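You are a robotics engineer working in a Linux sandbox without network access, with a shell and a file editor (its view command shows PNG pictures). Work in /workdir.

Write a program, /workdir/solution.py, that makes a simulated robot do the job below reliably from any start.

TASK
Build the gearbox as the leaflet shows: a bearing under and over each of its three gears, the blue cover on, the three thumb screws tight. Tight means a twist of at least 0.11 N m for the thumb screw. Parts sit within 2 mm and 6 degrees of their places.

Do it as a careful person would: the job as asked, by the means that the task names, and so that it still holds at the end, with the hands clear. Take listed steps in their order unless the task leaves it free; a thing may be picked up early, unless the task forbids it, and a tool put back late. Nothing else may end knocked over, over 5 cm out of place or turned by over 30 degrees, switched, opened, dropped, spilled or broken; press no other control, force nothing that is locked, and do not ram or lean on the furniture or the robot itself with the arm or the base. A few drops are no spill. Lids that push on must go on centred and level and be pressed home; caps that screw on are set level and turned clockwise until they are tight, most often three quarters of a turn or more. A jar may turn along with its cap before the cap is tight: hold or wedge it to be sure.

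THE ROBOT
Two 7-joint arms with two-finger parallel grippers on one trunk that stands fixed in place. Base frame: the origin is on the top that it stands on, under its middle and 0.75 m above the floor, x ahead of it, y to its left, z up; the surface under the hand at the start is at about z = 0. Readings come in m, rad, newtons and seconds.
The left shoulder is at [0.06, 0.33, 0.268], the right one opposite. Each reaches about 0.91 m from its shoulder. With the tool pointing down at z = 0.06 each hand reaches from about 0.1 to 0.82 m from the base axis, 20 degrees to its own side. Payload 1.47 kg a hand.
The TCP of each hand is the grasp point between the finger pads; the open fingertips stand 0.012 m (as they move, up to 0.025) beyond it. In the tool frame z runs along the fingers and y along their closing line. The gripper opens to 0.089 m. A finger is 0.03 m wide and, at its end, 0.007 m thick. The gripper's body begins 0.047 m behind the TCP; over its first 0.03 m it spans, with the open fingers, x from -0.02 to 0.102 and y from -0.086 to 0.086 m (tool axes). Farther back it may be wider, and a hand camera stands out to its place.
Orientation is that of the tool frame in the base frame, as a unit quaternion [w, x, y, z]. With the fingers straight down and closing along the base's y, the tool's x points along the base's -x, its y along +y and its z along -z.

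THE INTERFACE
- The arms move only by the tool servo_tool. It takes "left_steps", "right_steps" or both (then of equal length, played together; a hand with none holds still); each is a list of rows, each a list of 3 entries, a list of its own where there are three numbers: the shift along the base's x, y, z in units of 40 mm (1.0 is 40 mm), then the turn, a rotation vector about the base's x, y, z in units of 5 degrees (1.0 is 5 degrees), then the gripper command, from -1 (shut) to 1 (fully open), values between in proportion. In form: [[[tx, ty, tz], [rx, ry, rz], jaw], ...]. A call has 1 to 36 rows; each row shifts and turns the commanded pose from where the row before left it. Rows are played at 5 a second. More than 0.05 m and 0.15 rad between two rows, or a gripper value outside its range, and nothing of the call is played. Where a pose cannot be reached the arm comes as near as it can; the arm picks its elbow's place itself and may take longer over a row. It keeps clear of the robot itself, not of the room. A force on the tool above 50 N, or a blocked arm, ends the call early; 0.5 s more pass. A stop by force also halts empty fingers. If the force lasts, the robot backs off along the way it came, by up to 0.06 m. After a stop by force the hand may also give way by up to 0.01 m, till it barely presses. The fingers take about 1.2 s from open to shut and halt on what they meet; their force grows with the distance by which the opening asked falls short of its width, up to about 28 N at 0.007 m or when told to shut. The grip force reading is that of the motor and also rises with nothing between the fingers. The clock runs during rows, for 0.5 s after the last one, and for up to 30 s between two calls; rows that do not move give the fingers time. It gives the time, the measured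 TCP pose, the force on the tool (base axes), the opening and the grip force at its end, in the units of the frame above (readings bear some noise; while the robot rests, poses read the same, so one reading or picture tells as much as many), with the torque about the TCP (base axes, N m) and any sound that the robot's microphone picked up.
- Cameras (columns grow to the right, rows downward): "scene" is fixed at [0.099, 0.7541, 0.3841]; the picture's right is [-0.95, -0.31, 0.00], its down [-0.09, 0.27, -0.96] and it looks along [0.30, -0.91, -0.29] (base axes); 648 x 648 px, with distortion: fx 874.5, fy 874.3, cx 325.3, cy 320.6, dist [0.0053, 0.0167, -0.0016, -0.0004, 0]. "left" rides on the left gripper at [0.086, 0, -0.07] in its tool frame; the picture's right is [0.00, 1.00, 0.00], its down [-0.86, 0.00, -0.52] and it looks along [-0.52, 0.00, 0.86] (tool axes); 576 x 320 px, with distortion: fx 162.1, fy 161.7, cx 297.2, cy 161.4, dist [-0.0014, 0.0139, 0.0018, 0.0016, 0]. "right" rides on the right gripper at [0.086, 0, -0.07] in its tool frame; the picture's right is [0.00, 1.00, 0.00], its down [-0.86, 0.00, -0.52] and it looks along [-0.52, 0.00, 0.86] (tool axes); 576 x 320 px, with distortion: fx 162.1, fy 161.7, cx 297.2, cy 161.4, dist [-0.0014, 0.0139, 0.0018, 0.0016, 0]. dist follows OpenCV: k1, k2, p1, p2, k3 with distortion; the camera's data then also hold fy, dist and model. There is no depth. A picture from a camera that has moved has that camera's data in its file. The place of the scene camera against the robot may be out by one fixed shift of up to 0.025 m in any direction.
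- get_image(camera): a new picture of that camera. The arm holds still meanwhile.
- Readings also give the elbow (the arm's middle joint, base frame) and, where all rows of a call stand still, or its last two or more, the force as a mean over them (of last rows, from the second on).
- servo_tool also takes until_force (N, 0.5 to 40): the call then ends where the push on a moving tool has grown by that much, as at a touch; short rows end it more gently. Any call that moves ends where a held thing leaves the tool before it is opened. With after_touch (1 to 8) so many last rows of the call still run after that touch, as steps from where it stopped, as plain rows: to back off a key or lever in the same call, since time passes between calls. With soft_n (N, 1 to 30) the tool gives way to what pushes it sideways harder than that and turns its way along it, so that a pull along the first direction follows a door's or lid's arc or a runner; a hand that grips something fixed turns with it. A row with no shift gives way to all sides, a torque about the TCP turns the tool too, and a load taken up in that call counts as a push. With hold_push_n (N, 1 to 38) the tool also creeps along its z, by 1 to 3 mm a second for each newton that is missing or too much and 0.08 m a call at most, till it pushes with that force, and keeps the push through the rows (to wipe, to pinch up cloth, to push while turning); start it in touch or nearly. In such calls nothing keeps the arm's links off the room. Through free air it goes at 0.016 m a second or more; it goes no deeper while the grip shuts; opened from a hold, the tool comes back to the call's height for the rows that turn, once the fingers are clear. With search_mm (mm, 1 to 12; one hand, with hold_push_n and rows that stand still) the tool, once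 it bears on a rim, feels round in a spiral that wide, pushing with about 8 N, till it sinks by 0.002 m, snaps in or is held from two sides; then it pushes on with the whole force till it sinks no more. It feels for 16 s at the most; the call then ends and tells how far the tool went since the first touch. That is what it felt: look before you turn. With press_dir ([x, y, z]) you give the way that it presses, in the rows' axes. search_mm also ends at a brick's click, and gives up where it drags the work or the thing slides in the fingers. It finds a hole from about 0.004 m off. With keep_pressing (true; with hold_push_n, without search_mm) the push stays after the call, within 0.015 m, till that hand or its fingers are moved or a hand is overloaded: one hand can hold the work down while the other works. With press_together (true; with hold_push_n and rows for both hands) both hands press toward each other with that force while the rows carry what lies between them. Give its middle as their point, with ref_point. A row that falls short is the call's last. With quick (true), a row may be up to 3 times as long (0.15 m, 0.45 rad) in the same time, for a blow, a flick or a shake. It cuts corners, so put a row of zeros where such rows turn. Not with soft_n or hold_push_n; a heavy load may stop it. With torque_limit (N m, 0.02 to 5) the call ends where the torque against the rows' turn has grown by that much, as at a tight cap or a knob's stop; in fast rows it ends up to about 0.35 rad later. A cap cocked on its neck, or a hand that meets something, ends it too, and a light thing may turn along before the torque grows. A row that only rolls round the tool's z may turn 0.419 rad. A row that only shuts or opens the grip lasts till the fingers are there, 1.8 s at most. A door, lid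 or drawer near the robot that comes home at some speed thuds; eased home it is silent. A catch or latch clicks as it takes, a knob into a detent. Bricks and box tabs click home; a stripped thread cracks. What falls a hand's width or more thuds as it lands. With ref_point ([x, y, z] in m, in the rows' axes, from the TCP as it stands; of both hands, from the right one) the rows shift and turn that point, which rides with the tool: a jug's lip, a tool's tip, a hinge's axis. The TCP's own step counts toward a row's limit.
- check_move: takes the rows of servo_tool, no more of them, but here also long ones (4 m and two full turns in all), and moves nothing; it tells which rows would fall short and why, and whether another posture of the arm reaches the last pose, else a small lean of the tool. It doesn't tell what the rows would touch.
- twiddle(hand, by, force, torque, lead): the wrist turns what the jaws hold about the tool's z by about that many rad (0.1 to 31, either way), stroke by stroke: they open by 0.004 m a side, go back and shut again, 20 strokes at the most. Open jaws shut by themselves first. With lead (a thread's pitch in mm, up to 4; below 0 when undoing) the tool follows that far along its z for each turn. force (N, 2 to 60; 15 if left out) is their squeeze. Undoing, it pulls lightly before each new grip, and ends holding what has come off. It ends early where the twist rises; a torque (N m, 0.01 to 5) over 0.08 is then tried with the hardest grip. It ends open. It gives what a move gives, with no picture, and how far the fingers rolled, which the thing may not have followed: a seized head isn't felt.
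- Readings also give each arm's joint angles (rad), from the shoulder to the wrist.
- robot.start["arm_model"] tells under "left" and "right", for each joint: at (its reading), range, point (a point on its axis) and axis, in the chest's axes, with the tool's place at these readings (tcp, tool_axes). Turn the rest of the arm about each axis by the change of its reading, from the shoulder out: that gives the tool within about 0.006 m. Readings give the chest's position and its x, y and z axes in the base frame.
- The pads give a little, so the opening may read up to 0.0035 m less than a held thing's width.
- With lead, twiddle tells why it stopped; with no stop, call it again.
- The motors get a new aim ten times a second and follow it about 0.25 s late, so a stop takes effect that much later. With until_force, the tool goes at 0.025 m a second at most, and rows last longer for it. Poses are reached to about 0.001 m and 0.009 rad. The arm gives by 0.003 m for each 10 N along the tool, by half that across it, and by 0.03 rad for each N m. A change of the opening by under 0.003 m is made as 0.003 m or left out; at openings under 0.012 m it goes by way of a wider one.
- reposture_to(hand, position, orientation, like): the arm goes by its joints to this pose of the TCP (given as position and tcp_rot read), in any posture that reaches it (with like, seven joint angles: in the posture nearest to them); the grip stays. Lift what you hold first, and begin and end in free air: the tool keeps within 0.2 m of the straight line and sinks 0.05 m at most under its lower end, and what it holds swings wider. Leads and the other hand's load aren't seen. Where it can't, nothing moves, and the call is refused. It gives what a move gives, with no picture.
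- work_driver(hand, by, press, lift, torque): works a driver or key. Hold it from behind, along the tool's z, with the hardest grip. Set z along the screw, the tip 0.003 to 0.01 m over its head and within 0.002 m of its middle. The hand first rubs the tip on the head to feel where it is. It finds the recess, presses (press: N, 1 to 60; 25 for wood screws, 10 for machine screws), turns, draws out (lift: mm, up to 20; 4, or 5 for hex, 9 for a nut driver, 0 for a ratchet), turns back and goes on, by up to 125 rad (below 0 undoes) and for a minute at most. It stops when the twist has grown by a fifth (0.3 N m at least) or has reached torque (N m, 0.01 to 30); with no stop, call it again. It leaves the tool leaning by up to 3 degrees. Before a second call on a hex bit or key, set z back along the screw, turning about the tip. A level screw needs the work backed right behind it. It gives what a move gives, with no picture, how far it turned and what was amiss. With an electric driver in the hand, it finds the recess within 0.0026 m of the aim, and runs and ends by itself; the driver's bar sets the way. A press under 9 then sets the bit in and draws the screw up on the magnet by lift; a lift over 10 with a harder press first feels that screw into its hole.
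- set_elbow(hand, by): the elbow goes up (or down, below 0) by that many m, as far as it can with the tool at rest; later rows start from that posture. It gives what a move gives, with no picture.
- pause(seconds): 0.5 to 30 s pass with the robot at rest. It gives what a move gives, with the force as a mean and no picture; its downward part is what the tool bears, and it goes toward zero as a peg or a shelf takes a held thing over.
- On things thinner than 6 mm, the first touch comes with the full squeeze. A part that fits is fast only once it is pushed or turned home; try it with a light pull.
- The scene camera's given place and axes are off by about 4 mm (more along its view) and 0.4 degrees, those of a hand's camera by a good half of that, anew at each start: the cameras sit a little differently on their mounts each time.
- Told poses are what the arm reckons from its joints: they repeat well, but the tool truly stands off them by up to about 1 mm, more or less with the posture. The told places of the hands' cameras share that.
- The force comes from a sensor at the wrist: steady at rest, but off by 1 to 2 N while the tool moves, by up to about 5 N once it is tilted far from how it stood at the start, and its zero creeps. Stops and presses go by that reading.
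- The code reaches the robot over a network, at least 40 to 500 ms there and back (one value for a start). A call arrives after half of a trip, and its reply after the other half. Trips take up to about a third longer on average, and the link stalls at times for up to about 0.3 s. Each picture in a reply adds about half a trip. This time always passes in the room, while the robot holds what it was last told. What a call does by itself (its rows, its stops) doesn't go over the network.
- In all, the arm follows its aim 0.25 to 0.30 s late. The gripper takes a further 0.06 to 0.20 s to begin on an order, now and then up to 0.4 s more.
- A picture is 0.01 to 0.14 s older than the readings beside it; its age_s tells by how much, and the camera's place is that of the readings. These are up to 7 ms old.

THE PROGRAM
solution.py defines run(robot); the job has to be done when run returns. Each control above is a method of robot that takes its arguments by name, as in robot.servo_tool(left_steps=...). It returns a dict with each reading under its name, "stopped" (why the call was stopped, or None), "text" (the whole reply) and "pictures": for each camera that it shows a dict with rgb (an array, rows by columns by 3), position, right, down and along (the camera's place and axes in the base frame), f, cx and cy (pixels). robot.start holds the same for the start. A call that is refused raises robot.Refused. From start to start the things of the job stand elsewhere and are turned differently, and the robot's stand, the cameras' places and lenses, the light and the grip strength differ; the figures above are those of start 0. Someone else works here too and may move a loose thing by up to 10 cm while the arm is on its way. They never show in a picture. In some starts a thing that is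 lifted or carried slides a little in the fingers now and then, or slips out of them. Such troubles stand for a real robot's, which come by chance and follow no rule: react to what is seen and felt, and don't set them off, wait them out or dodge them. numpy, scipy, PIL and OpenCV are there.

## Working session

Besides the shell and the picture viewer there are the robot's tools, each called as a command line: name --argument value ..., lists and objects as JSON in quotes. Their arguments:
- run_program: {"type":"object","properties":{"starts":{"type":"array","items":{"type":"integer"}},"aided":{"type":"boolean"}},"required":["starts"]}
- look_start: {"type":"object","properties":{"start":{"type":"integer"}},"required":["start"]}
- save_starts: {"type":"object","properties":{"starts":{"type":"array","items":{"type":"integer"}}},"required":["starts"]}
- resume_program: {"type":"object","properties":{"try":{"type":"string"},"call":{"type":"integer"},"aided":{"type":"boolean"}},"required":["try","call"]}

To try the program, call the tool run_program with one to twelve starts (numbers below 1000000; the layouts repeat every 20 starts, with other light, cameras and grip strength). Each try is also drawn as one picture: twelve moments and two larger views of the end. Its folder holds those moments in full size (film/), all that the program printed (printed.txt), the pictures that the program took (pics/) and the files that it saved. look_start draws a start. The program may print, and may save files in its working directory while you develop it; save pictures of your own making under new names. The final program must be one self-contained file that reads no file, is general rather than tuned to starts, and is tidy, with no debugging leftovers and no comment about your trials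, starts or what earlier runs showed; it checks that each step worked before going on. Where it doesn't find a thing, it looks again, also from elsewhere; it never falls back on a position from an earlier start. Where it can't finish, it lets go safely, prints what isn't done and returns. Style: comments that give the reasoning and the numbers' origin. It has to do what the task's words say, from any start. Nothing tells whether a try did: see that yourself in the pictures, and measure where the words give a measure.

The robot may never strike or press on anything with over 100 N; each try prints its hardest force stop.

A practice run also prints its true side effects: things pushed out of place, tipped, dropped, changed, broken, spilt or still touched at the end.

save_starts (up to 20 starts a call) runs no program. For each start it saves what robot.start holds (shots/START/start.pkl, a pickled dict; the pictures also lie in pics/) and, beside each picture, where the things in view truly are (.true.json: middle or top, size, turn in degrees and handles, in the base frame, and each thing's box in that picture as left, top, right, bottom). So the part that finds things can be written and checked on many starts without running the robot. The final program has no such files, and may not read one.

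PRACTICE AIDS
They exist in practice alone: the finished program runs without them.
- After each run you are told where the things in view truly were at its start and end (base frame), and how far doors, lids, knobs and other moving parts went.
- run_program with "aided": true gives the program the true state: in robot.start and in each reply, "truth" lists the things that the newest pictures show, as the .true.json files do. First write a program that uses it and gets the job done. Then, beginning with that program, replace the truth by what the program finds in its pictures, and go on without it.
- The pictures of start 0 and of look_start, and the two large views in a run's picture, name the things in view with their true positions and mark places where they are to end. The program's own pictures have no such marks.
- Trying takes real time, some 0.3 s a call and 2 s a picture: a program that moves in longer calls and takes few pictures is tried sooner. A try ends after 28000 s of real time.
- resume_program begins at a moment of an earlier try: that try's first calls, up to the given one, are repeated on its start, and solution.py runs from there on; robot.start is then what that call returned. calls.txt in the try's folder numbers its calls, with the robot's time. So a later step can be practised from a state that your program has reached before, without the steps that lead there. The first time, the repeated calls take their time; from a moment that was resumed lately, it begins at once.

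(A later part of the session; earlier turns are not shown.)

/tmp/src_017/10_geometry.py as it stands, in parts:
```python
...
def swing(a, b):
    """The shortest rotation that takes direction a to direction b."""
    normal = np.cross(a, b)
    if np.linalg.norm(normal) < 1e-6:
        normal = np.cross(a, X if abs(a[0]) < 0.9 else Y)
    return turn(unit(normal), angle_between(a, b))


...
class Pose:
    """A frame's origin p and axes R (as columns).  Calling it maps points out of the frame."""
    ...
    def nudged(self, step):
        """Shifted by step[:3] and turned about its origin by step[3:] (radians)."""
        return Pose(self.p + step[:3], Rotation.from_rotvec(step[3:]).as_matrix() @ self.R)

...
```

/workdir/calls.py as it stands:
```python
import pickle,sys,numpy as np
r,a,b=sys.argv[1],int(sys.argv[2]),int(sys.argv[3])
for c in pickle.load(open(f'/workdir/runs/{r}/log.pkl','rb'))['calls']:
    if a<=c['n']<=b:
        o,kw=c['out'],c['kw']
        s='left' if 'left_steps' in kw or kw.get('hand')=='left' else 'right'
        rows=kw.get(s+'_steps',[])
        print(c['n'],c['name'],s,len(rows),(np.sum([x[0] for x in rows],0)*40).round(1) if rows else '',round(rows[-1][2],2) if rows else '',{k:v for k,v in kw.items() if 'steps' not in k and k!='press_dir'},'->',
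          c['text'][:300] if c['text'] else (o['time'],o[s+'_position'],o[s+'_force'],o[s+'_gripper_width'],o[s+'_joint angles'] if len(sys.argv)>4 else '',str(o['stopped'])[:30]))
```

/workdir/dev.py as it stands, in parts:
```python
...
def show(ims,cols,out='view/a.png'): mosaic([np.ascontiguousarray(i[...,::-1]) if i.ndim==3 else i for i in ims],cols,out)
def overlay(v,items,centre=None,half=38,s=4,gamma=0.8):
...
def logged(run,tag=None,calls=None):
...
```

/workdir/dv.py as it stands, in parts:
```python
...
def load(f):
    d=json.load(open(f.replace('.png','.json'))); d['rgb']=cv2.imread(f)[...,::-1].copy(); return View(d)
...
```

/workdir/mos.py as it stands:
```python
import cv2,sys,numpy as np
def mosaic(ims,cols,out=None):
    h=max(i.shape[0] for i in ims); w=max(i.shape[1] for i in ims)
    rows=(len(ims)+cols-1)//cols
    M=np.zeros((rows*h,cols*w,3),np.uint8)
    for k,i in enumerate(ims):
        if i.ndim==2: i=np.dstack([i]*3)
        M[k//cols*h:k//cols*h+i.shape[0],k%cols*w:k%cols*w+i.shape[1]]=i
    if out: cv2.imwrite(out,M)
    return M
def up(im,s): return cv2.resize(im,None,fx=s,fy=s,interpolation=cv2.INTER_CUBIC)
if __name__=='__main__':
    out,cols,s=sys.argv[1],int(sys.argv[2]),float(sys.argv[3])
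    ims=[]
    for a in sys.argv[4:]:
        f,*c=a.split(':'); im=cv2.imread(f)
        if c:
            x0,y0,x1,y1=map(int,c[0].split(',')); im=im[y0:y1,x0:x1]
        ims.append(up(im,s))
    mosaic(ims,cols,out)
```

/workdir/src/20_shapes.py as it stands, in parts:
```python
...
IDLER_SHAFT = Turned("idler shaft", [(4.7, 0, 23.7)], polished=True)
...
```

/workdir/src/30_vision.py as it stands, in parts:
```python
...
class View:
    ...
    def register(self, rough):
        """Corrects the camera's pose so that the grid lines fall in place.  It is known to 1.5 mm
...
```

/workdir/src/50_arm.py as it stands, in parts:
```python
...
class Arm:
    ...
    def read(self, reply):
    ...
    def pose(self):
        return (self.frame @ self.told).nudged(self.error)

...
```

run_program --starts '[1,2,4,5,6,7]'

```text
start 1: the program ran to its end; ended at 37 s after 15 calls; force stops 0; side effects: none; picture: runs/018_start1/film.png
truly, at the start (base frame, m): large bearing middle [0.265, 0.205, 0.028], turned -90.0 degrees; large bearing middle [0.265, 0.265, 0.028], turned -90.0 degrees; small bearing middle [0.265, -0.05, 0.028], turned -90.0 degrees; small bearing middle [0.265, -0.1, 0.028], turned -90.0 degrees; small bearing middle [0.325, -0.05, 0.028], turned -90.0 degrees; small bearing middle [0.325, -0.1, 0.028], turned -90.0 degrees; differential gear middle [0.268, 0.328, 0.033], turned -26.0 degrees; idler shaft middle [0.217, 0.066, 0.028], turned -162.0 degrees; idler gear middle [0.218, 0.19, 0.021], turned -121.0 degrees; top shaft middle [0.351, 0.358, 0.022], turned -177.0 degrees; gearbox cover middle [0.422, -0.089, 0.032], turned -90.0 degrees; thumb screw middle [0.132, 0.257, 0.008], turned 55.0 degrees; thumb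 screw middle [0.452, 0.273, 0.024], turned 69.0 degrees; thumb screw middle [0.457, 0.195, 0.024], turned -135.0 degrees; lower gearbox half middle [0.35, 0.081, 0.023], turned -90.0 degrees; gearbox parts board middle [0.35, 0.075, 0.015], turned -90.0 degrees
truly, at the end (base frame, m): large bearing middle [0.265, 0.205, 0.028], turned -90.0 degrees; large bearing middle [0.265, 0.265, 0.028], turned -90.0 degrees; small bearing middle [0.265, -0.05, 0.028], turned -90.0 degrees; small bearing middle [0.265, -0.1, 0.028], turned -90.0 degrees; small bearing middle [0.325, -0.05, 0.028], turned -90.0 degrees; small bearing middle [0.325, -0.1, 0.028], turned -90.0 degrees; differential gear middle [0.268, 0.328, 0.033], turned -26.0 degrees; idler shaft middle [0.217, 0.066, 0.028], turned -162.0 degrees; idler gear middle [0.218, 0.19, 0.021], turned -121.0 degrees; top shaft middle [0.351, 0.358, 0.022], turned -177.0 degrees; gearbox cover middle [0.422, -0.089, 0.032], turned -90.0 degrees; thumb screw middle [0.132, 0.257, 0.008], turned 55.0 degrees; thumb screw middle [0.452, 0.273, 0.024], turned 69.0 degrees; thumb screw middle [0.457, 0.195, 0.024], turned -135.0 degrees; gear grease tub middle [0.61, -0.47, 0.015], turned -85.0 degrees; copper grease tub middle [0.595, -0.535, 0.015], turned -100.0 degrees
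Giving up: the right camera does not make out the mat's grid
Not in place: the top shaft's lower bearing, the idler's lower bearing, the differential's lower bearing, the idler shaft, the differential gear, the top shaft, the idler gear, the idler's upper bearing, the top shaft's upper bearing, the differential's upper bearing, the cover, thumb screw 1, thumb screw 2, thumb screw 3
Not tight: thumb screw 1, thumb screw 2, thumb screw 3
calls 15 sim 37.1 wall 22 cpu 2 {'servo_tool': 17, 'get_image': 3}

start 2: the program ran to its end; ended at 43 s after 16 calls; force stops 0; side effects: none; picture: runs/018_start2/film.png
truly, at the start (base frame, m): large bearing middle [0.265, 0.055, 0.028], turned -90.0 degrees; large bearing middle [0.265, 0.115, 0.028], turned -90.0 degrees; small bearing middle [0.265, -0.2, 0.028], turned -90.0 degrees; small bearing middle [0.265, -0.25, 0.028], turned -90.0 degrees; small bearing middle [0.325, -0.2, 0.028], turned -90.0 degrees; small bearing middle [0.325, -0.25, 0.028], turned -90.0 degrees; differential gear middle [0.368, 0.216, 0.017], turned -138.0 degrees; idler shaft middle [0.421, -0.142, 0.028], turned 6.0 degrees; idler gear middle [0.309, 0.085, 0.021], turned 113.0 degrees; top shaft middle [0.266, 0.183, 0.038], turned -118.0 degrees; gearbox cover middle [0.42, -0.29, 0.032], turned 57.0 degrees; thumb screw middle [0.276, -0.106, 0.024], turned -151.0 degrees; thumb screw middle [0.283, -0.164, 0.024], turned 154.0 degrees; thumb screw middle [0.221, -0.135, 0.024], turned 125.0 degrees; lower gearbox half middle [0.35, -0.069, 0.023], turned -90.0 degrees; gearbox leaflet middle [0.631, -0.035, 0.133], turned -90.0 degrees
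truly, at the end (base frame, m): large bearing middle [0.265, 0.055, 0.028], turned -90.0 degrees; large bearing middle [0.265, 0.115, 0.028], turned -90.0 degrees; small bearing middle [0.265, -0.2, 0.028], turned -90.0 degrees; small bearing middle [0.265, -0.25, 0.028], turned -90.0 degrees; small bearing middle [0.325, -0.2, 0.028], turned -90.0 degrees; small bearing middle [0.325, -0.25, 0.028], turned -90.0 degrees; differential gear middle [0.368, 0.216, 0.017], turned -138.0 degrees; idler shaft middle [0.421, -0.142, 0.028], turned 6.0 degrees; idler gear middle [0.309, 0.085, 0.021], turned 113.0 degrees; top shaft middle [0.266, 0.183, 0.038], turned -118.0 degrees; gearbox cover middle [0.42, -0.29, 0.032], turned 57.0 degrees; thumb screw middle [0.276, -0.106, 0.024], turned -151.0 degrees; thumb screw middle [0.283, -0.164, 0.024], turned 154.0 degrees; thumb screw middle [0.221, -0.135, 0.024], turned 125.0 degrees; gear grease tub middle [0.61, -0.62, 0.015], turned -85.0 degrees
Giving up: the right camera does not make out the mat's grid
Not in place: the top shaft's lower bearing, the idler's lower bearing, the differential's lower bearing, the idler shaft, the differential gear, the top shaft, the idler gear, the idler's upper bearing, the top shaft's upper bearing, the differential's upper bearing, the cover, thumb screw 1, thumb screw 2, thumb screw 3
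Not tight: thumb screw 1, thumb screw 2, thumb screw 3
calls 16 sim 43.1 wall 25 cpu 2 {'servo_tool': 20, 'get_image': 3}

start 4: the program ran to its end; ended at 1404 s after 871 calls; force stops 0; side effects: none; picture: runs/018_start4/film.png
truly, at the start (base frame, m): large bearing middle [0.265, 0.055, 0.028], turned -90.0 degrees; large bearing middle [0.265, 0.115, 0.028], turned -90.0 degrees; small bearing middle [0.265, -0.2, 0.028], turned -90.0 degrees; small bearing middle [0.265, -0.25, 0.028], turned -90.0 degrees; small bearing middle [0.325, -0.2, 0.028], turned -90.0 degrees; small bearing middle [0.325, -0.25, 0.028], turned -90.0 degrees; differential gear middle [0.331, 0.078, 0.033], turned 50.0 degrees; idler shaft middle [0.422, -0.097, 0.028], turned 132.0 degrees; idler gear middle [0.35, 0.157, 0.021], turned 119.0 degrees; top shaft middle [0.472, 0.203, 0.022], turned -18.0 degrees; gearbox cover middle [0.414, -0.325, 0.032], turned -64.0 degrees; thumb screw middle [0.187, -0.06, 0.008], turned -135.0 degrees; thumb screw middle [0.164, 0.062, 0.008], turned 76.0 degrees; thumb screw middle [0.197, -0.116, 0.014], turned -169.0 degrees; lower gearbox half middle [0.35, -0.069, 0.023], turned -90.0 degrees; gearbox parts board middle [0.35, -0.075, 0.015], turned -90.0 degrees
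truly, at the end (base frame, m): large bearing middle [0.349, -0.048, 0.023], turned -90.0 degrees; large bearing middle [0.265, 0.115, 0.028], turned -90.0 degrees; small bearing middle [0.35, -0.085, 0.025], turned -71.0 degrees; small bearing middle [0.265, -0.25, 0.028], turned -90.0 degrees; small bearing middle [0.35, -0.111, 0.023], turned -72.0 degrees; small bearing middle [0.325, -0.25, 0.028], turned -90.0 degrees; differential gear middle [0.331, 0.078, 0.033], turned 50.0 degrees; idler shaft middle [0.349, -0.091, 0.032], turned 159.0 degrees; idler gear middle [0.35, 0.157, 0.021], turned 119.0 degrees; top shaft middle [0.472, 0.203, 0.022], turned -18.0 degrees; gearbox cover middle [0.414, -0.325, 0.032], turned -64.0 degrees; thumb screw middle [0.187, -0.06, 0.008], turned -135.0 degrees; thumb screw middle [0.164, 0.062, 0.008], turned 76.0 degrees; thumb screw middle [0.197, -0.116, 0.014], turned -172.0 degrees; gear grease tub middle [0.61, -0.62, 0.015], turned -85.0 degrees
Trying again: the idler shaft has not stayed in its place
Giving up: no idler shaft is to be found
Not in place: the idler shaft, the differential gear, the top shaft, the idler gear, the idler's upper bearing, the top shaft's upper bearing, the differential's upper bearing, the cover, thumb screw 1, thumb screw 2, thumb screw 3
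Not tight: thumb screw 1, thumb screw 2, thumb screw 3
calls 871 sim 1403.5 wall 1273 cpu 302 {'servo_tool': 787, 'get_image': 171, 'reposture_to': 7, 'check_move': 1}

start 5: the program ran to its end; ended at 1272 s after 764 calls; force stops 0; side effects: none; picture: runs/018_start5/film.png
truly, at the start (base frame, m): large bearing middle [0.265, 0.205, 0.028], turned -90.0 degrees; large bearing middle [0.265, 0.265, 0.028], turned -90.0 degrees; small bearing middle [0.265, -0.05, 0.028], turned -90.0 degrees; small bearing middle [0.265, -0.1, 0.028], turned -90.0 degrees; small bearing middle [0.325, -0.05, 0.028], turned -90.0 degrees; small bearing middle [0.325, -0.1, 0.028], turned -90.0 degrees; differential gear middle [0.295, 0.356, 0.019], turned 123.0 degrees; idler shaft middle [0.226, 0.095, 0.028], turned 37.0 degrees; idler gear middle [0.373, 0.276, 0.021], turned -64.0 degrees; top shaft middle [0.378, 0.186, 0.038], turned 99.0 degrees; gearbox cover middle [0.394, -0.163, 0.032], turned -90.0 degrees; thumb screw middle [0.192, 0.248, 0.008], turned 1.0 degrees; thumb screw middle [0.23, 0.16, 0.024], turned 175.0 degrees; thumb screw middle [0.424, 0.266, 0.024], turned 143.0 degrees; gearbox leaflet middle [0.622, 0.031, 0.133], turned -88.0 degrees; lower gearbox half middle [0.35, 0.081, 0.023], turned -90.0 degrees
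truly, at the end (base frame, m): differential gear middle [0.349, 0.103, 0.036], turned 105.0 degrees; top shaft middle [0.35, 0.04, 0.042], turned 84.0 degrees; gearbox cover middle [0.35, 0.081, 0.045], turned -90.0 degrees; thumb screw middle [0.31, 0.175, 0.024], turned 0.0 degrees; thumb screw middle [0.349, 0.141, 0.044], turned -162.0 degrees; thumb screw middle [0.317, 0.045, 0.044], turned -179.0 degrees; gear grease tub middle [0.61, -0.47, 0.015], turned -85.0 degrees; copper grease tub middle [0.595, -0.535, 0.015], turned -100.0 degrees
Giving up: thumb screw 3 could not be put in
Not in place: thumb screw 3
Not tight: thumb screw 1, thumb screw 2, thumb screw 3
calls 764 sim 1271.8 wall 1171 cpu 97 {'servo_tool': 944, 'get_image': 95, 'check_move': 23, 'reposture_to': 8}

start 6: the program ran to its end; ended at 1467 s after 767 calls; force stops 0; side effects: none; picture: runs/018_start6/film.png
truly, at the start (base frame, m): large bearing middle [0.265, 0.055, 0.028], turned -90.0 degrees; large bearing middle [0.265, 0.115, 0.028], turned -90.0 degrees; small bearing middle [0.265, -0.2, 0.028], turned -90.0 degrees; small bearing middle [0.265, -0.25, 0.028], turned -90.0 degrees; small bearing middle [0.325, -0.2, 0.028], turned -90.0 degrees; small bearing middle [0.325, -0.25, 0.028], turned -90.0 degrees; differential gear middle [0.275, 0.2, 0.02], turned -171.0 degrees; idler shaft middle [0.476, 0.131, 0.028], turned -42.0 degrees; idler gear middle [0.215, 0.102, 0.021], turned 66.0 degrees; top shaft middle [0.193, 0.015, 0.022], turned 95.0 degrees; gearbox cover middle [0.422, -0.239, 0.032], turned -90.0 degrees; thumb screw middle [0.315, 0.068, 0.024], turned -151.0 degrees; thumb screw middle [0.182, -0.17, 0.008], turned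 145.0 degrees; thumb screw middle [0.221, -0.109, 0.024], turned 13.0 degrees; lower gearbox half middle [0.35, -0.069, 0.023], turned -90.0 degrees; gearbox parts board middle [0.35, -0.075, 0.015], turned -90.0 degrees
truly, at the end (base frame, m): differential gear middle [0.351, -0.047, 0.036], turned -170.0 degrees; top shaft middle [0.35, -0.11, 0.042], turned 109.0 degrees; gearbox cover middle [0.35, -0.069, 0.045], turned -91.0 degrees; thumb screw middle [0.317, -0.105, 0.04], turned 151.0 degrees; thumb screw middle [0.383, -0.106, 0.044], turned 133.0 degrees; thumb screw middle [0.351, -0.009, 0.044], turned 78.0 degrees; gear grease tub middle [0.61, -0.62, 0.015], turned -85.0 degrees
Trying again: the fingers met something beside the thumb screw
The gearbox is built, and its three screws are tight.
calls 767 sim 1466.9 wall 1559 cpu 103 {'servo_tool': 1023, 'get_image': 94, 'reposture_to': 8, 'check_move': 16, 'twiddle': 302}

start 7: the program ran to its end; ended at 589 s after 382 calls; force stops 0; side effects: none; picture: runs/018_start7/film.png
truly, at the start (base frame, m): large bearing middle [0.265, 0.155, 0.028], turned -90.0 degrees; large bearing middle [0.265, 0.215, 0.028], turned -90.0 degrees; small bearing middle [0.265, -0.1, 0.028], turned -90.0 degrees; small bearing middle [0.265, -0.15, 0.028], turned -90.0 degrees; small bearing middle [0.325, -0.1, 0.028], turned -90.0 degrees; small bearing middle [0.325, -0.15, 0.028], turned -90.0 degrees; differential gear middle [0.212, -0.087, 0.033], turned -8.0 degrees; idler shaft middle [0.197, 0.265, 0.012], turned 54.0 degrees; idler gear middle [0.18, 0.225, 0.005], turned 99.0 degrees; top shaft middle [0.465, 0.247, 0.038], turned -3.0 degrees; gearbox cover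 middle [0.422, -0.139, 0.032], turned -90.0 degrees; thumb screw middle [0.429, 0.12, 0.024], turned 36.0 degrees; thumb screw middle [0.475, 0.181, 0.024], turned 115.0 degrees; thumb screw middle [0.183, 0.166, 0.008], turned 148.0 degrees; gearbox leaflet middle [0.625, 0.027, 0.133], turned -91.0 degrees; lower gearbox half middle [0.35, 0.031, 0.023], turned -90.0 degrees
truly, at the end (base frame, m): large bearing middle [0.265, 0.215, 0.028], turned -90.0 degrees; small bearing middle [0.265, -0.15, 0.028], turned -90.0 degrees; small bearing middle [0.325, -0.15, 0.028], turned -90.0 degrees; differential gear middle [0.35, 0.054, 0.036], turned 23.0 degrees; idler gear middle [0.146, 0.274, 0.005], turned 99.0 degrees; top shaft middle [0.351, -0.01, 0.042], turned -47.0 degrees; gearbox cover middle [0.422, -0.139, 0.032], turned -90.0 degrees; thumb screw middle [0.43, 0.12, 0.024], turned -37.0 degrees; thumb screw middle [0.475, 0.182, 0.024], turned 40.0 degrees; thumb screw middle [0.183, 0.166, 0.008], turned 148.0 degrees; lower gearbox half middle [0.35, 0.032, 0.023], turned -90.0 degrees; gearbox parts board middle [0.35, 0.025, 0.015], turned -90.0 degrees; gear grease tub middle [0.61, -0.52, 0.015], turned -85.0 degrees; copper grease tub middle [0.595, -0.585, 0.015], turned -100.0 degrees
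Trying again: the idler gear has moved
Trying again: the hand did not get to a free place
Giving up: there is no place to put the idler gear down
Not in place: the idler gear, the idler's upper bearing, the top shaft's upper bearing, the differential's upper bearing, the cover, thumb screw 1, thumb screw 2, thumb screw 3
Not tight: thumb screw 1, thumb screw 2, thumb screw 3
calls 381 sim 589.1 wall 581 cpu 73 {'servo_tool': 410, 'get_image': 53, 'check_move': 24, 'reposture_to': 1, 'set_elbow': 1}
```

```bash
cd /workdir; cat runs/018_start1/trace.txt | cut -c1-200; python3 calls.py 018_start1 1 15 j | cut -c1-220; cat > /tmp/a.py <<'EOF'
exec(open("/workdir/dev.py").read())
for run in ('018_start1','018_start2','018_start4'):
    vs=logged(run)[:7]
    for v in vs: print(run,v.call,v.registered,v.before.p,v.pose.p-v.before.p)
vs=logged('018_start1')
show([v.rgb for v in vs],2)
EOF
python3 /tmp/a.py
```

```text
#0 t0 /workdir/runs/018_start1
1 servo_tool left 13 [-75.2 -52.3  11.3] -0.68 {} -> (3.2, [0.3293, 0.4697, 0.3298], [-0.2, 0.0, -0.1], 0.0136, [-0.248, -0.607, -0.166, 2.285, -0.096, 1.461, 1.194], 'None')
2 servo_tool right 26 [-14.3 -75.3 -51.9] -0.68 {} -> (9.1, [0.3696, -0.0001, 0.2993], [0.0, -0.2, -0.2], 0.0136, [0.757, -0.091, 0.056, 1.936, 0.009, 1.297, 0.81], 'None')
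4 servo_tool right 12 [ -24.6  107.1 -199.3] -0.57 {} -> (12.5, [0.3453, 0.1069, 0.1001], [-0.1, 0.0, 0.2], 0.0189, [0.977, 0.332, 0.017, 2.002, -0.009, 0.81, 2.363], 'None')
6 servo_tool right 14 [ 5.1 -1.3 -0.1] -0.57 {} -> (16.4, [0.3504, 0.1063, 0.1003], [0.1, 0.0, -0.1], 0.0189, [0.752, 0.346, 0.248, 1.997, -0.122, 0.81, 0.859], 'None')
8 servo_tool right 14 [ 0.  -0.7 -0.3] -0.57 {} -> (20.4, [0.3503, 0.1044, 0.1005], [-0.1, 0.1, 0.0], 0.0189, [0.524, 0.374, 0.494, 1.995, -0.248, 0.827, -0.616], 'None')
10 servo_tool right 14 [-1.  -3.9 -0.5] -0.57 {} -> (24.4, [0.3496, 0.1003, 0.0999], [-0.1, -0.2, -0.1], 0.0189, [0.265, 0.442, 0.771, 1.997, -0.401, 0.866, -2.094], 'None')
12 servo_tool right 3 [0. 0. 0.] -0.46 {} -> (26.4, [0.3497, 0.1005, 0.1003], [-0.2, 0.0, -0.1], 0.0236, [0.267, 0.442, 0.77, 1.997, -0.403, 0.866, -2.093], 'None')
13 servo_tool right 2 [ 0.   0.  49.7] -0.46 {} -> (27.5, [0.3486, 0.1004, 0.1503], [0.0, -0.1, -0.1], 0.0236, [0.222, 0.351, 0.829, 1.955, -0.314, 0.972, -2.15], 'None')
14 servo_tool right 36 [   6.5 -445.3  165.9] -0.46 {} -> (35.5, [0.3554, -0.3454, 0.3157], [0.0, 0.0, 0.3], 0.0236, [-0.644, -0.716, 0.417, 2.342, 0.271, 1.466, 0.843], 'None')
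15 servo_tool right 4 [-20.8 -22.5  13.8] -0.46 {} -> (37.1, [0.3346, -0.367, 0.3289], [-0.1, 0.2, 0.1], 0.0236, [-0.749, -0.78, 0.403, 2.337, 0.279, 1.541, 1.108], 'None')
018_start1 3 False [455.14  -0.34 369.23] [0. 0. 0.]
018_start1 5 True [ 17.71 -55.62 170.31] [-5.38  1.31  4.29]
018_start1 7 False [ 83.03  46.51 170.96] [2.5 7.  0. ]
018_start1 9 True [-17.75 110.71 170.2 ] [1.32 5.26 4.25]
018_start1 11 False [-83.12  10.56 170.28] [-1.5 -5.   0. ]
018_start2 4 False [456.24   0.06 369.43] [0. 0. 0.]
018_start2 6 True [ -0.88 -56.5  170.18] [-0.68 -1.2   3.67]
018_start2 8 False [ 84.41  28.13 169.97] [-0.5  9.   0. ]
018_start2 10 True [  0.19 113.7  169.9 ] [-4.62  6.18  3.36]
018_start2 12 False [-84.79  28.24 171.68] [1.5 0.5 0. ]
018_start4 4 False [456.1   -0.45 369.2 ] [0. 0. 0.]
018_start4 6 True [  0.18 -57.8  170.24] [-0.94  3.97 -0.73]
018_start4 8 True [ 86.24  27.28 170.15] [-0.01 -2.63 -0.79]
018_start4 10 True [  1.16 114.11 170.65] [ 1.99  0.05 -0.74]
018_start4 12 True [-86.53  28.89 170.31] [ 0.56  2.14 -0.53]
018_start4 14 True [  1.78 113.1  123.87] [-0.23  0.26  0.01]
018_start4 20 True [  30.56 -260.85  199.8 ] [ 0.05 -0.07  0.02]
```

View /workdir/view/a.png

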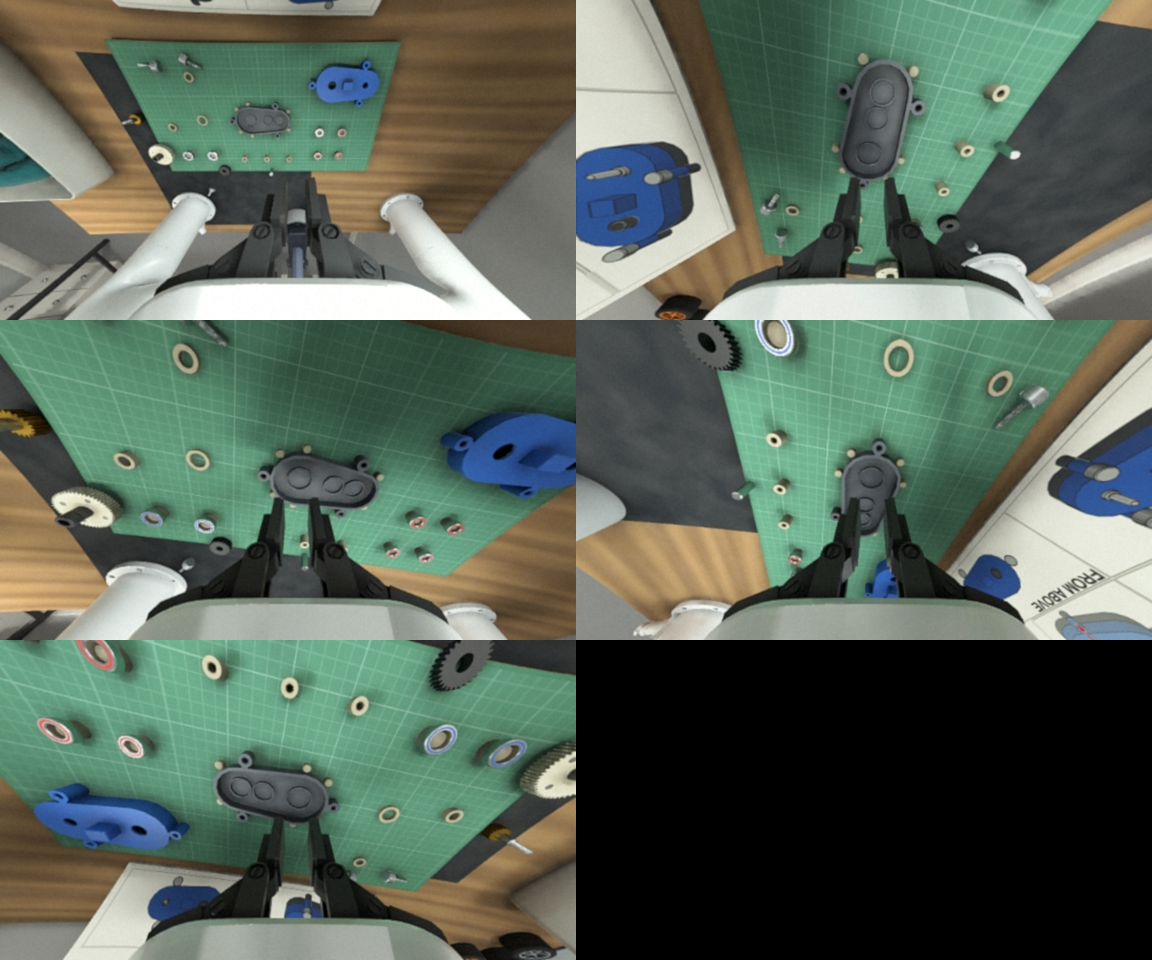

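```bash
cd /workdir; cat > /tmp/reg.py <<'EOF'
exec(open("/workdir/dev.py").read())
rng=np.random.default_rng(0)
V=[]
for run in ('017_start0','017_start2','017_start8','017_start9','018_start4','018_start5','018_start7'):
    D=pickle.load(open(f'runs/{run}/log.pkl','rb'))['views']
    V+=logged(run,calls=[d['call'] for d in D if d['reg']][:4])
def test(f):
    rng=np.random.default_rng(0); ok=bad=n=0; t0=time.time()
    for v in V:
        true=v.pose
        for _ in range(4):
            v.pose=true.nudged(np.r_[rng.normal(0,(5,5,3.5)),np.radians(rng.normal(0,(0.35,0.35,0.6)))])
            r=f(v); e=np.linalg.norm(v.pose.p-true.p); n+=1
            ok+=r and e<1; bad+=r and e>=1
        v.pose=true
    print(ok,bad,n,(time.time()-t0)/n)
test(lambda v:v.register(True))
EOF
python3 /tmp/reg.py
```

```text
89 3 112 0.17271064008985246
```

```bash
cd /workdir; grep -v "feel\|housing\|load\|gripped" runs/018_start4/trace.txt | cut -c1-230 | tail -22;  grep "feel\|load\|gripped" runs/018_start4/trace.txt | cut -c1-200; echo; grep -h seated runs/018_start[567]/trace.txt | cut -c1-100 | sort -k4,5 | awk '{$1="";$2="";print}'
```

```text
#366 t619 look_for (-25, -30, 40, -25) ['idler shaft'] [322, 366] idler shaft [-304.59   60.58   12.73] [-0.29 -0.48 -0.83] 0.51
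   #367 servo_tool: stopped in row 9 (left hand): the arm was blocked (arm near the robot's body); the commanded pose is now the measured one
#372 t630 not there idler shaft [-303.53   77.65   12.67] -0.1
#384 t637 look_for None ['idler shaft'] [374, 384] idler shaft [-311.12   91.19   12.74] [-0.19  0.51 -0.84] 0.76
#390 t642 not there idler shaft [-305.46   86.54    9.9 ] 0.39
   #391 servo_tool: stopped in row 4 (left hand): the arm was blocked (arm near the robot's body); the commanded pose is now the measured one
#402 t649 look_for None ['idler shaft'] [392, 402] idler shaft [-182.51   18.17   26.62] [-0.26  0.04  0.97] 0.71
#408 t664 not there idler shaft [-183.53   28.68   12.11] 0.24
#420 t678 look_for None ['idler shaft'] [410, 420]
#466 t744 look_for (0, 0, 0, 0) ['idler shaft'] [422, 466]
#512 t819 look_for (35, 40, -15, 25) ['idler shaft'] [468, 512]
#557 t886 look_for (-25, -30, 40, -25) ['idler shaft'] [514, 557] idler shaft [-108.71  -49.82   27.25] [ 0.33  0.36 -0.87] 0.43
#563 t908 not there idler shaft [-124.07  -52.9    22.6 ] 0.25
#575 t924 look_for None ['idler shaft'] [565, 575]
#621 t992 look_for (0, 0, 0, 0) ['idler shaft'] [577, 621]
#668 t1070 look_for (35, 40, -15, 25) ['idler shaft'] [624, 668]
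#714 t1140 look_for (-25, -30, 40, -25) ['idler shaft'] [670, 714] idler shaft [-109.15  -49.76   27.25] [ 0.35  0.35 -0.87] 0.44
#720 t1162 not there idler shaft [-106.07  -52.14   27.95] 0.36
#732 t1176 look_for None ['idler shaft'] [722, 732]
#778 t1243 look_for (0, 0, 0, 0) ['idler shaft'] [734, 778]
#824 t1316 look_for (35, 40, -15, 25) ['idler shaft'] [780, 824]
#869 t1381 look_for (-25, -30, 40, -25) ['idler shaft'] [826, 869]
#94 t186 gripped 18.4 [ 0.21 -0.34  0.4 ] [-0.1, 0.0, 0.0]
#97 t191 load small bearing 18.4 [0.67 0.68 0.7 ] [0.11 0.17 0.14] [-0.53  0.87  1.87] True
#102 t197   feel start [-0.27  0.41  5.8 ] [0.0, 0.0, -0.2] 18.4
#103 t199   feel down [0.03 0.01 2.4 ] [-0.2, -0.2, -0.5] 18.4
#104 t200   feel (5, {}) [-0.17 -0.09  1.6 ] [-3.3, -2.6, 7.9] 18.4
#105 t201   feel down [ 0.13 -0.19 -0.4 ] [0.2, 0.0, 0.5] 18.4
#131 t242 gripped 18.4 [-0.61 -0.46 -0.  ] [0.1, 0.0, 0.2]
#134 t246 load small bearing 18.4 [0.36 0.38 0.38] [-0.3  -0.11  0.26] [-0.56  0.14  2.42] True
#139 t253   feel start [-0.09 -0.03  5.1 ] [0.1, -0.1, -0.2] 18.4
#140 t254   feel down [ 0.21 -0.23  1.9 ] [-0.2, -0.1, 0.2] 18.4
#141 t255   feel (5, {}) [ 0.11 -0.33  1.8 ] [-2.4, 2.5, 6.1] 18.4
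#142 t256   feel down [ 0.01 -0.33  1.5 ] [-0.1, 0.1, -0.2] 18.4
#164 t286 gripped 24.0 [ 1.04 -0.77 -0.22] [-0.2, 0.4, -0.2]
#167 t290 load large bearing 24.0 [0.41 0.4  0.42] [-0.18 -0.04  0.12] [-2.94 -0.75  7.04] True
#170 t295   feel start [-0.06 -0.28  5.4 ] [-0.2, 0.1, -0.1] 24.0
#171 t297   feel down [ 0.14 -0.48  0.6 ] [-0.1, 0.2, 0.1] 24.0
#191 t332 gripped 9.7 [ 0.04 -0.29  0.03] [-0.2, 0.1, 0.1]
#194 t337 load idler shaft 9.7 [-0.03 -0.   -0.  ] [-0.57 -0.41  0.16] [-0.51 -0.78 -0.21] True
#199 t344   feel start [ 0.02 -0.11  9.18] [0.1, 0.5, -0.3] 9.7
#200 t346   feel down [-0.08 -0.21  4.28] [0.0, 0.6, 0.2] 9.7
#201 t347   feel (5, {}) [ 0.22 -0.11  4.28] [-2.2, -1.2, 7.2] 9.7
#202 t348   feel down [ 0.22 -0.11  4.28] [-0.1, 0.4, 0.2] 9.7
#203 t365   feel (8, {'search_mm': 3}) [-1.18 -0.21 -1.22] [-2.1, -2.2, 7.4] 9.2

  seated cover [-0.07 0.2 0.33] 0.77
  seated cover [0.33 0.33 0.42] 0.77
  seated differential gear [ 0.09 -0.57 0.4 ] 0.9
  seated differential gear [-0.39 -0.68 0.07] 0.91
  seated differential gear [ 0.38 -0.18 0.11] 0.9
  seated idler gear [-0.64 0.28 0.16] 0.45
  seated idler gear [0.24 0.24 0.45] 0.54
  seated idler shaft [-0.15 -0.2 -0.48] 0.6
  seated idler shaft [ 0.3 -0.11 -0.64] 0.55
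  seated idler shaft [-0.45 0.14 -0.31] 0.55
  seated large bearing [ 0.12 0.42 -0.72] 0.82
  seated large bearing [-0.02 -0.56 -0.45] 0.82
  seated large bearing [-0.1 0.2 -0.38] 0.77
  seated large bearing [ 0.08 -0.68 -0.06] 0.75
  seated large bearing [0. 0.68 0.25] 0.82
  seated small bearing [-0.06 -0.38 -0.23] 0.88
  seated small bearing [0.71 0.12 0.07] 0.79
  seated small bearing [ 0.46 0.52 -0.18] 0.84
  seated small bearing [ 0.35 0.02 -0.27] 0.89
  seated small bearing [-0.02 0.25 -0.18] 0.86
  seated small bearing [0.3 0.37 0. ] 0.8
  seated small bearing [-0. 0. 0.18] 0.71
  seated small bearing [ 0.39 0.57 -0.48] 0.75
  seated small bearing [-0.9 -0.39 0.11] 0.7
  seated small bearing [ 0.1 -0.4 -0.29] 0.77
  seated thumb screw [ 0.01 -0.26 -0.14] 0.57
  seated thumb screw [-0.02 -0.15 -0.45] 0.64
  seated thumb screw [ 0.3 0.47 -0.44] 0.65
  seated thumb screw [-0.01 -0.11 -0.51] 0.59
  seated thumb screw [-0.07 -0.62 -0.57] 0.74
  seated top shaft [ 0.1 0.58 -0.27] 0.6
  seated top shaft [-0.17 -0.12 0.05] 0.68
  seated top shaft [ 0.02 -0.17 0.02] 0.64
```

```bash
cd /workdir; grep -v "feel\|housing\|load\|gripped" runs/018_start4/trace.txt | cut -c1-230 | sed -n '/seated idler shaft/,/#372/p'; cat > /tmp/a.py <<'EOF'
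exec(open("/workdir/dev.py").read())
run='018_start4'
vs=logged(run,calls=list(range(204,230))+list(range(374,403)))
print([v.call for v in vs])
def P(mid,axis): return Pose(mid,swing(Z,np.array(axis)))@Pose(-IDLER_SHAFT.middle)
ims=[]
for v in vs[:5]: ims.append(overlay(v,[],centre=np.array([0,-11,30.]),half=40,s=3))
for v in [v for v in vs if 374<=v.call<=384][:5]: ims.append(overlay(v,[(IDLER_SHAFT,P((-311.12,91.19,12.74),(-0.19,0.51,-0.84)))],half=40,s=3))
for v in [v for v in vs if 392<=v.call<=402][:5]: ims.append(overlay(v,[(IDLER_SHAFT,P((-182.51,18.17,26.62),(-0.26,0.04,0.97)))],half=40,s=3))
show(ims,5)
EOF
python3 /tmp/a.py
```

```text
#209 t374 seated idler shaft [ 0.02 -0.55 -0.44] -0.02
#215 t384 seated idler shaft [-0.3   1.42 -0.11] 0.06
#215 t384 SETBACK the idler shaft has not stayed in its place [ -1.56 -26.08  79.36]
#227 t400 look_for None ['idler shaft'] [217, 227]
#273 t468 look_for (0, 0, 0, 0) ['idler shaft'] [229, 273]
#320 t546 look_for (35, 40, -15, 25) ['idler shaft'] [276, 320]
#366 t619 look_for (-25, -30, 40, -25) ['idler shaft'] [322, 366] idler shaft [-304.59   60.58   12.73] [-0.29 -0.48 -0.83] 0.51
   #367 servo_tool: stopped in row 9 (left hand): the arm was blocked (arm near the robot's body); the commanded pose is now the measured one
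#372 t630 not there idler shaft [-303.53   77.65   12.67] -0.1
[207, 209, 211, 213, 215, 217, 219, 221, 223, 225, 227, 229, 374, 376, 378, 380, 382, 384, 386, 388, 390, 392, 394, 396, 398, 400, 402]
```

View /workdir/view/a.png

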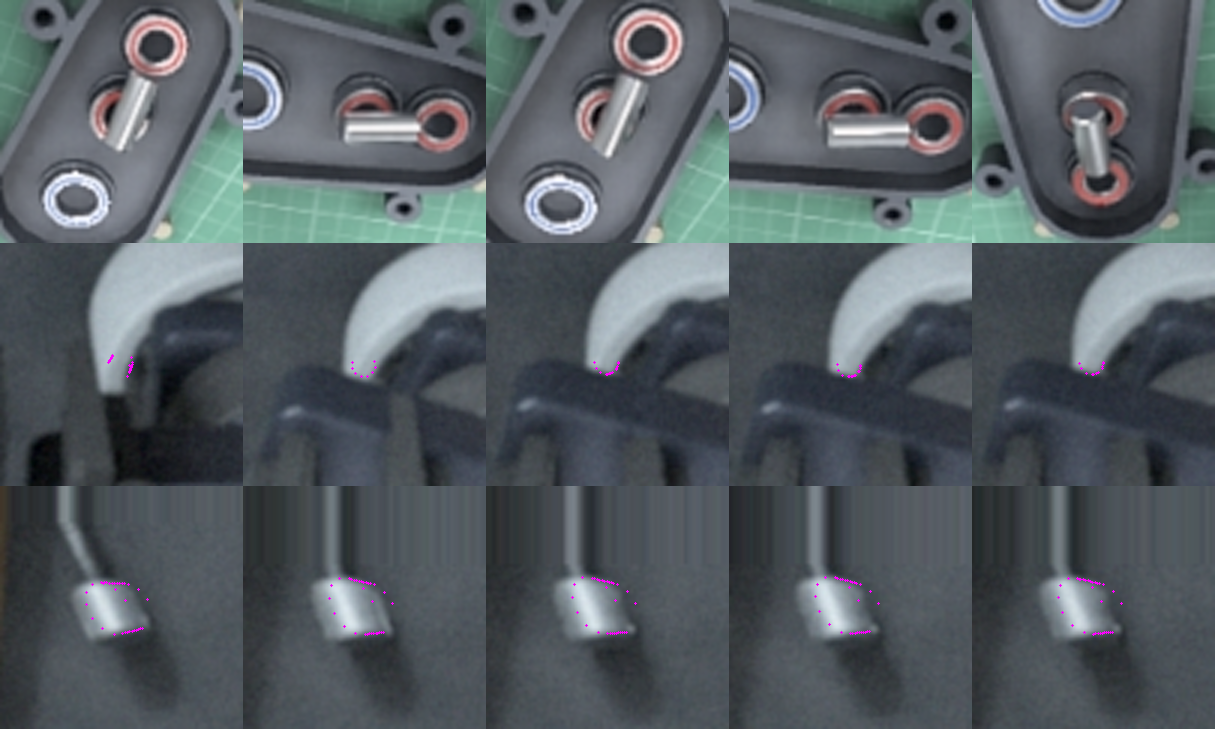

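```bash
cd /workdir; grep -v "feel\|housing\|load\|gripped" runs/018_start5/trace.txt | cut -c1-230 | sed -n '/checkpoint 13/,$p' | head -24; echo; grep -v "feel\|housing\|load" runs/018_start7/trace.txt | cut -c1-260 | sed -n '/checkpoint 6/,$p'; echo;  grep -v "feel\|housing\|load" runs/018_start6/trace.txt | cut -c1-200 | sed -n '/checkpoint 11/,$p'
```

```text
#496 t805 === checkpoint 13
#504 t825 found thumb screw 3 [-157.87  173.4     8.  ] [ 0.01 -1.    0.  ] 0.61
#506 t828 no plan thumb screw 0 0
#507 t828 plan thumb screw right 9.07 0 pick [0. 0.]/-179 place [0. 0.]/180 46.0 36.0 [ 0.    0.   19.22]
#509 t835 take thumb screw [-0.54  0.19  0.  ] 0.73 0.61 True
#528 t869 found thumb screw 3 [-38.63 100.3   24.  ] [-0. -1.  0.] 0.61
#528 t869 no plan thumb screw 0 0
#529 t869 plan thumb screw right 0.47 0 pick [0. 0.]/-90 place [0. 0.]/-90 14.0 4 [-10.     0.    19.01]
#531 t874 take thumb screw [-0.43  0.3   0.  ] 0.74 0.61 True
#550 t902 found thumb screw 3 [-40.13  99.46  24.  ] [ 0.05 -1.    0.  ] 0.55
#550 t902 no plan thumb screw 0 0
#551 t902 plan thumb screw right 0.47 0 pick [0. 0.]/-87 place [0. 0.]/-90 14.0 4 [-10.     0.    19.01]
#553 t911 take thumb screw [-0.03  0.5   0.  ] 0.69 0.55 True
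#572 t939 found thumb screw 3 [-40.64 100.4   23.95] [ 0.02 -1.    0.  ] 0.55
#572 t939 no plan thumb screw 0 0
#573 t939 plan thumb screw right 0.47 0 pick [0. 0.]/-89 place [0. 0.]/-90 14.0 4 [-10.     0.    19.01]
#575 t948 take thumb screw [-0.01  0.36  0.  ] 0.71 0.55 True
#597 t980 found thumb screw 3 [-39.95 100.72  23.95] [ 0.03 -1.    0.  ] 0.56
#597 t980 no plan thumb screw 0 0
#598 t980 plan thumb screw right 0.47 0 pick [0. 0.]/-88 place [0. 0.]/-90 14.0 4 [-10.     0.    19.01]
#600 t989 take thumb screw [-0.68  0.22  0.  ] 0.67 0.56 True
#620 t1018 found thumb screw 3 [-40.28 100.19  23.96] [ 0.05 -1.    0.  ] 0.56
#620 t1018 no plan thumb screw 0 0
#621 t1018 plan thumb screw right 0.47 0 pick [0. 0.]/-87 place [0. 0.]/-90 14.0 4 [-10.     0.    19.01]

#299 t475 === checkpoint 6
#307 t493 found the idler gear [-169.8   200.03    5.  ] [ 0. -0. -1.] 0.69
#309 t493 plan idler gear right 2.32 1 pick [0. 0.]/-165 place [0. 0.]/-90 37.0 27 [ 0.    0.   19.28]
#311 t498 take idler gear [-0.28 -0.43  0.  ] 0.03 0.69 True
#311 t498 SETBACK the idler gear has moved [-169.66  200.18   42.46]
#317 t506 not there idler gear [-164.33  200.94    5.  ] 0.03
#329 t520 look_for None ['idler gear'] [319, 329] idler gear [-203.67  247.95    5.  ] [-0.  0.  1.] 0.62
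#333 t531 found the idler gear [-203.94  248.62    5.  ] [ 0. -0.  1.] 0.59
#333 t531 no plan idler gear 48 0
#359 t553 plan idler gear left 16.6 39 pick [23. 39.]/-30 place [-39.  23.]/60 37.0 27 [-12.     0.    22.28]
#362 t565 take idler gear [0.16 0.05 0.  ] 0.82 0.59 False
#372 t578 gripped 27.3 [ 0.84 -0.02  0.12] [0.5, 0.1, 1.0]
#374 t581 SETBACK the hand did not get to a free place [-197.21  245.47   39.86]

#435 t748 === checkpoint 11
#441 t759 found thumb screw 1 [-129.75  -33.51   23.94] [ 0.25 -0.97  0.  ] 0.56
#444 t767 plan thumb screw left 4.52 0 pick [29.  7.]/104 place [-60.  -0.]/90 26.0 16 [10.    0.   20.95]
#446 t775 take thumb screw [0.49 0.78 0.  ] 0.49 0.56 True
#453 t785 gripped 15.6 [-0.32 -0.03 -0.72] [-1.2, -0.3, 0.4]
#466 t809 seated thumb screw [-0.02 -0.15 -0.45] 0.64
#466 t809 === checkpoint 12
#472 t820 found thumb screw 2 [-34.74 142.04  23.93] [-0.48  0.88  0.  ] 0.51
#475 t828 plan thumb screw right 4.61 0 pick [-26. -14.]/-61 place [-15. -58.]/165 26.0 16 [10.    0.   20.95]
#477 t837 take thumb screw [0.58 0.64 0.  ] 0.54 0.51 True
#483 t845 gripped 15.6 [-0.11 -0.27 -0.32] [1.6, 0.6, 0.7]
#500 t876 seated thumb screw [-0.01 -0.11 -0.51] 0.59
#500 t876 === checkpoint 13
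#508 t897 found thumb screw 3 [-168.4   -94.96    7.91] [-0.53 -0.85  0.  ] 0.6
#508 t897 no plan thumb screw 12 0
#509 t897 plan thumb screw left 2.09 0 pick [-13.   8.]/58 place [-15.   0.]/90 26.0 16 [-7.    0.   20.95]
#511 t903 take thumb screw [-0.21  0.11  0.  ] 0.76 0.6 True
#518 t913 gripped 16.0 [-0.27  0.62  0.4 ] [0.1, 0.3, 0.4]
#532 t938 found thumb screw 3 [ 18.47 -99.85  23.95] [-0.03 -1.    0.  ] 0.55
#532 t938 no plan thumb screw 12 5
#533 t938 plan thumb screw left 0.59 0 pick [0. 0.]/88 place [0. 0.]/90 14.0 4 [ 0.    0.   19.01]
#535 t945 take thumb screw [ 0.06 -0.21  0.  ] 0.56 0.55 True
#542 t955 gripped 4.4 [0.56 0.17 0.2 ] [-0.4, 0.1, 0.3]
#555 t976 found thumb screw 3 [  19.36 -100.02   23.95] [-0.02 -1.    0.  ] 0.56
#555 t976 no plan thumb screw 12 5
#556 t976 plan thumb screw left 0.6 0 pick [0. 0.]/89 place [0. 0.]/90 14.0 4 [ 0.    0.   19.01]
#558 t983 take thumb screw [-0.03 -1.08  0.  ] 0.61 0.56 True
#560 t988 gripped 4.4 [0.24 0.15 0.5 ] [-0.1, 0.3, 0.2]
#573 t1009 found thumb screw 3 [  20.96 -100.07   23.95] [ 0.01 -1.    0.  ] 0.55
#573 t1009 no plan thumb screw 12 5
#574 t1009 plan thumb screw left 0.6 0 pick [0. 0.]/91 place [0. 0.]/90 14.0 4 [ 0.    0.   19.01]
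#576 t1016 take thumb screw [-0.51 -1.44  0.  ] 0.63 0.55 True
#582 t1025 gripped 4.4 [ 0.19  0.29 -0.1 ] [-0.1, 0.1, 0.0]
#595 t1046 found thumb screw 3 [  15.66 -101.24   23.95] [ 0.02 -1.    0.  ] 0.56
#595 t1046 no plan thumb screw 12 5
#596 t1046 plan thumb screw left 0.6 0 pick [0. 0.]/91 place [0. 0.]/90 14.0 4 [ 0.    0.   19.01]
#598 t1053 take thumb screw [-0.43 -1.57  0.  ] 0.61 0.56 True
#605 t1064 gripped 4.4 [ 0.24 -0.63 -0.51] [-0.3, 0.1, 0.0]
#618 t1085 found thumb screw 3 [ 18.51 -99.39  24.  ] [ 0.02 -1.    0.  ] 0.57
#618 t1085 no plan thumb screw 12 5
#619 t1085 plan thumb screw left 0.59 0 pick [0. 0.]/91 place [0. 0.]/90 14.0 4 [ 0.    0.   19.01]
#621 t1092 take thumb screw [ 0.2 -0.6  0. ] 0.59 0.57 True
#628 t1102 gripped 4.4 [-0.27  0.03 -0.05] [-0.3, 0.2, -0.2]
#641 t1123 found thumb screw 3 [  19.36 -100.54   23.94] [-0.04 -1.   -0.  ] 0.56
#641 t1123 no plan thumb screw 12 5
#642 t1123 plan thumb screw left 0.61 0 pick [0. 0.]/87 place [0. 0.]/90 14.0 4 [ 0.    0.   19.01]
#644 t1130 take thumb screw [-0.24 -0.82  0.  ] 0.63 0.56 True
#647 t1136 gripped 4.4 [-0.2 -0.2  0.5] [0.0, 0.1, 0.0]
#660 t1156 found thumb screw 3 [  18.17 -101.04   23.95] [-0.01 -1.    0.  ] 0.56
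#660 t1156 no plan thumb screw 12 5
#661 t1156 plan thumb screw left 0.6 0 pick [0. 0.]/90 place [0. 0.]/90 14.0 4 [ 0.    0.   19.01]
#663 t1163 take thumb screw [-0.43 -1.05  0.  ] 0.67 0.56 True
   #665 servo_tool: stopped in row 2 (left hand): the held thing left the tool; the commanded pose is now the measured one
#665 t1167 SETBACK the fingers met something beside the thumb screw [ 18.03 -92.42  60.16]
#671 t1178 found thumb screw 3 [  17.74 -100.75   23.95] [-0.01 -1.    0.  ] 0.54
#671 t1178 no plan thumb screw 12 5
#674 t1189 plan thumb screw right 1.29 0 pick [0. 0.]/-91 place [0. 0.]/-90 26.0 16 [-7.    0.   19.45]
#676 t1196 take thumb screw [0.43 0.53 0.  ] 0.63 0.54 True
#679 t1202 gripped 15.6 [ 0.21 -0.07  0.26] [0.5, -0.2, -0.5]
#694 t1224 found thumb screw 3 [ 20.48 -99.32  23.96] [-0.01 -1.   -0.  ] 0.54
#695 t1224 plan thumb screw right 2.89 0 pick [45. -0.]/-90 place [-39.  22.]/-120 26.0 16 [-10.     0.    20.95]
#697 t1230 take thumb screw [ 0.14 -0.21  0.  ] 0.55 0.54 True
#700 t1236 gripped 15.6 [ 0.02 -0.3  -0.18] [0.4, -0.9, 0.9]
#716 t1263 seated thumb screw [-0.07 -0.62 -0.57] 0.74
#716 t1263 === checkpoint 14
#716 t1263 === checkpoint 15
#726 t1277 twist -0.01 3 [0.   0.   0.01 0.01] 16.0 28.2 [0.3, 0.0, -0.3]
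   #728 twiddle: fingers rolled: 18.675 | strokes: 7
#740 t1361 twist -0.01 3 [0.   0.   0.01 0.01] 16.0 27.2 [0.0, -0.1, -0.1]
   #742 twiddle: fingers rolled: 18.675 | strokes: 7
#755 t1445 twist 0.0 6 [0.06 0.08 0.1  0.11 0.14 0.15] 16.0 28.0 [0.6, 0.3, 0.0]
#763 t1458 gap 0.14 [0.1, 0.2, 0.3]
#764 t1459 === checkpoint 16
```

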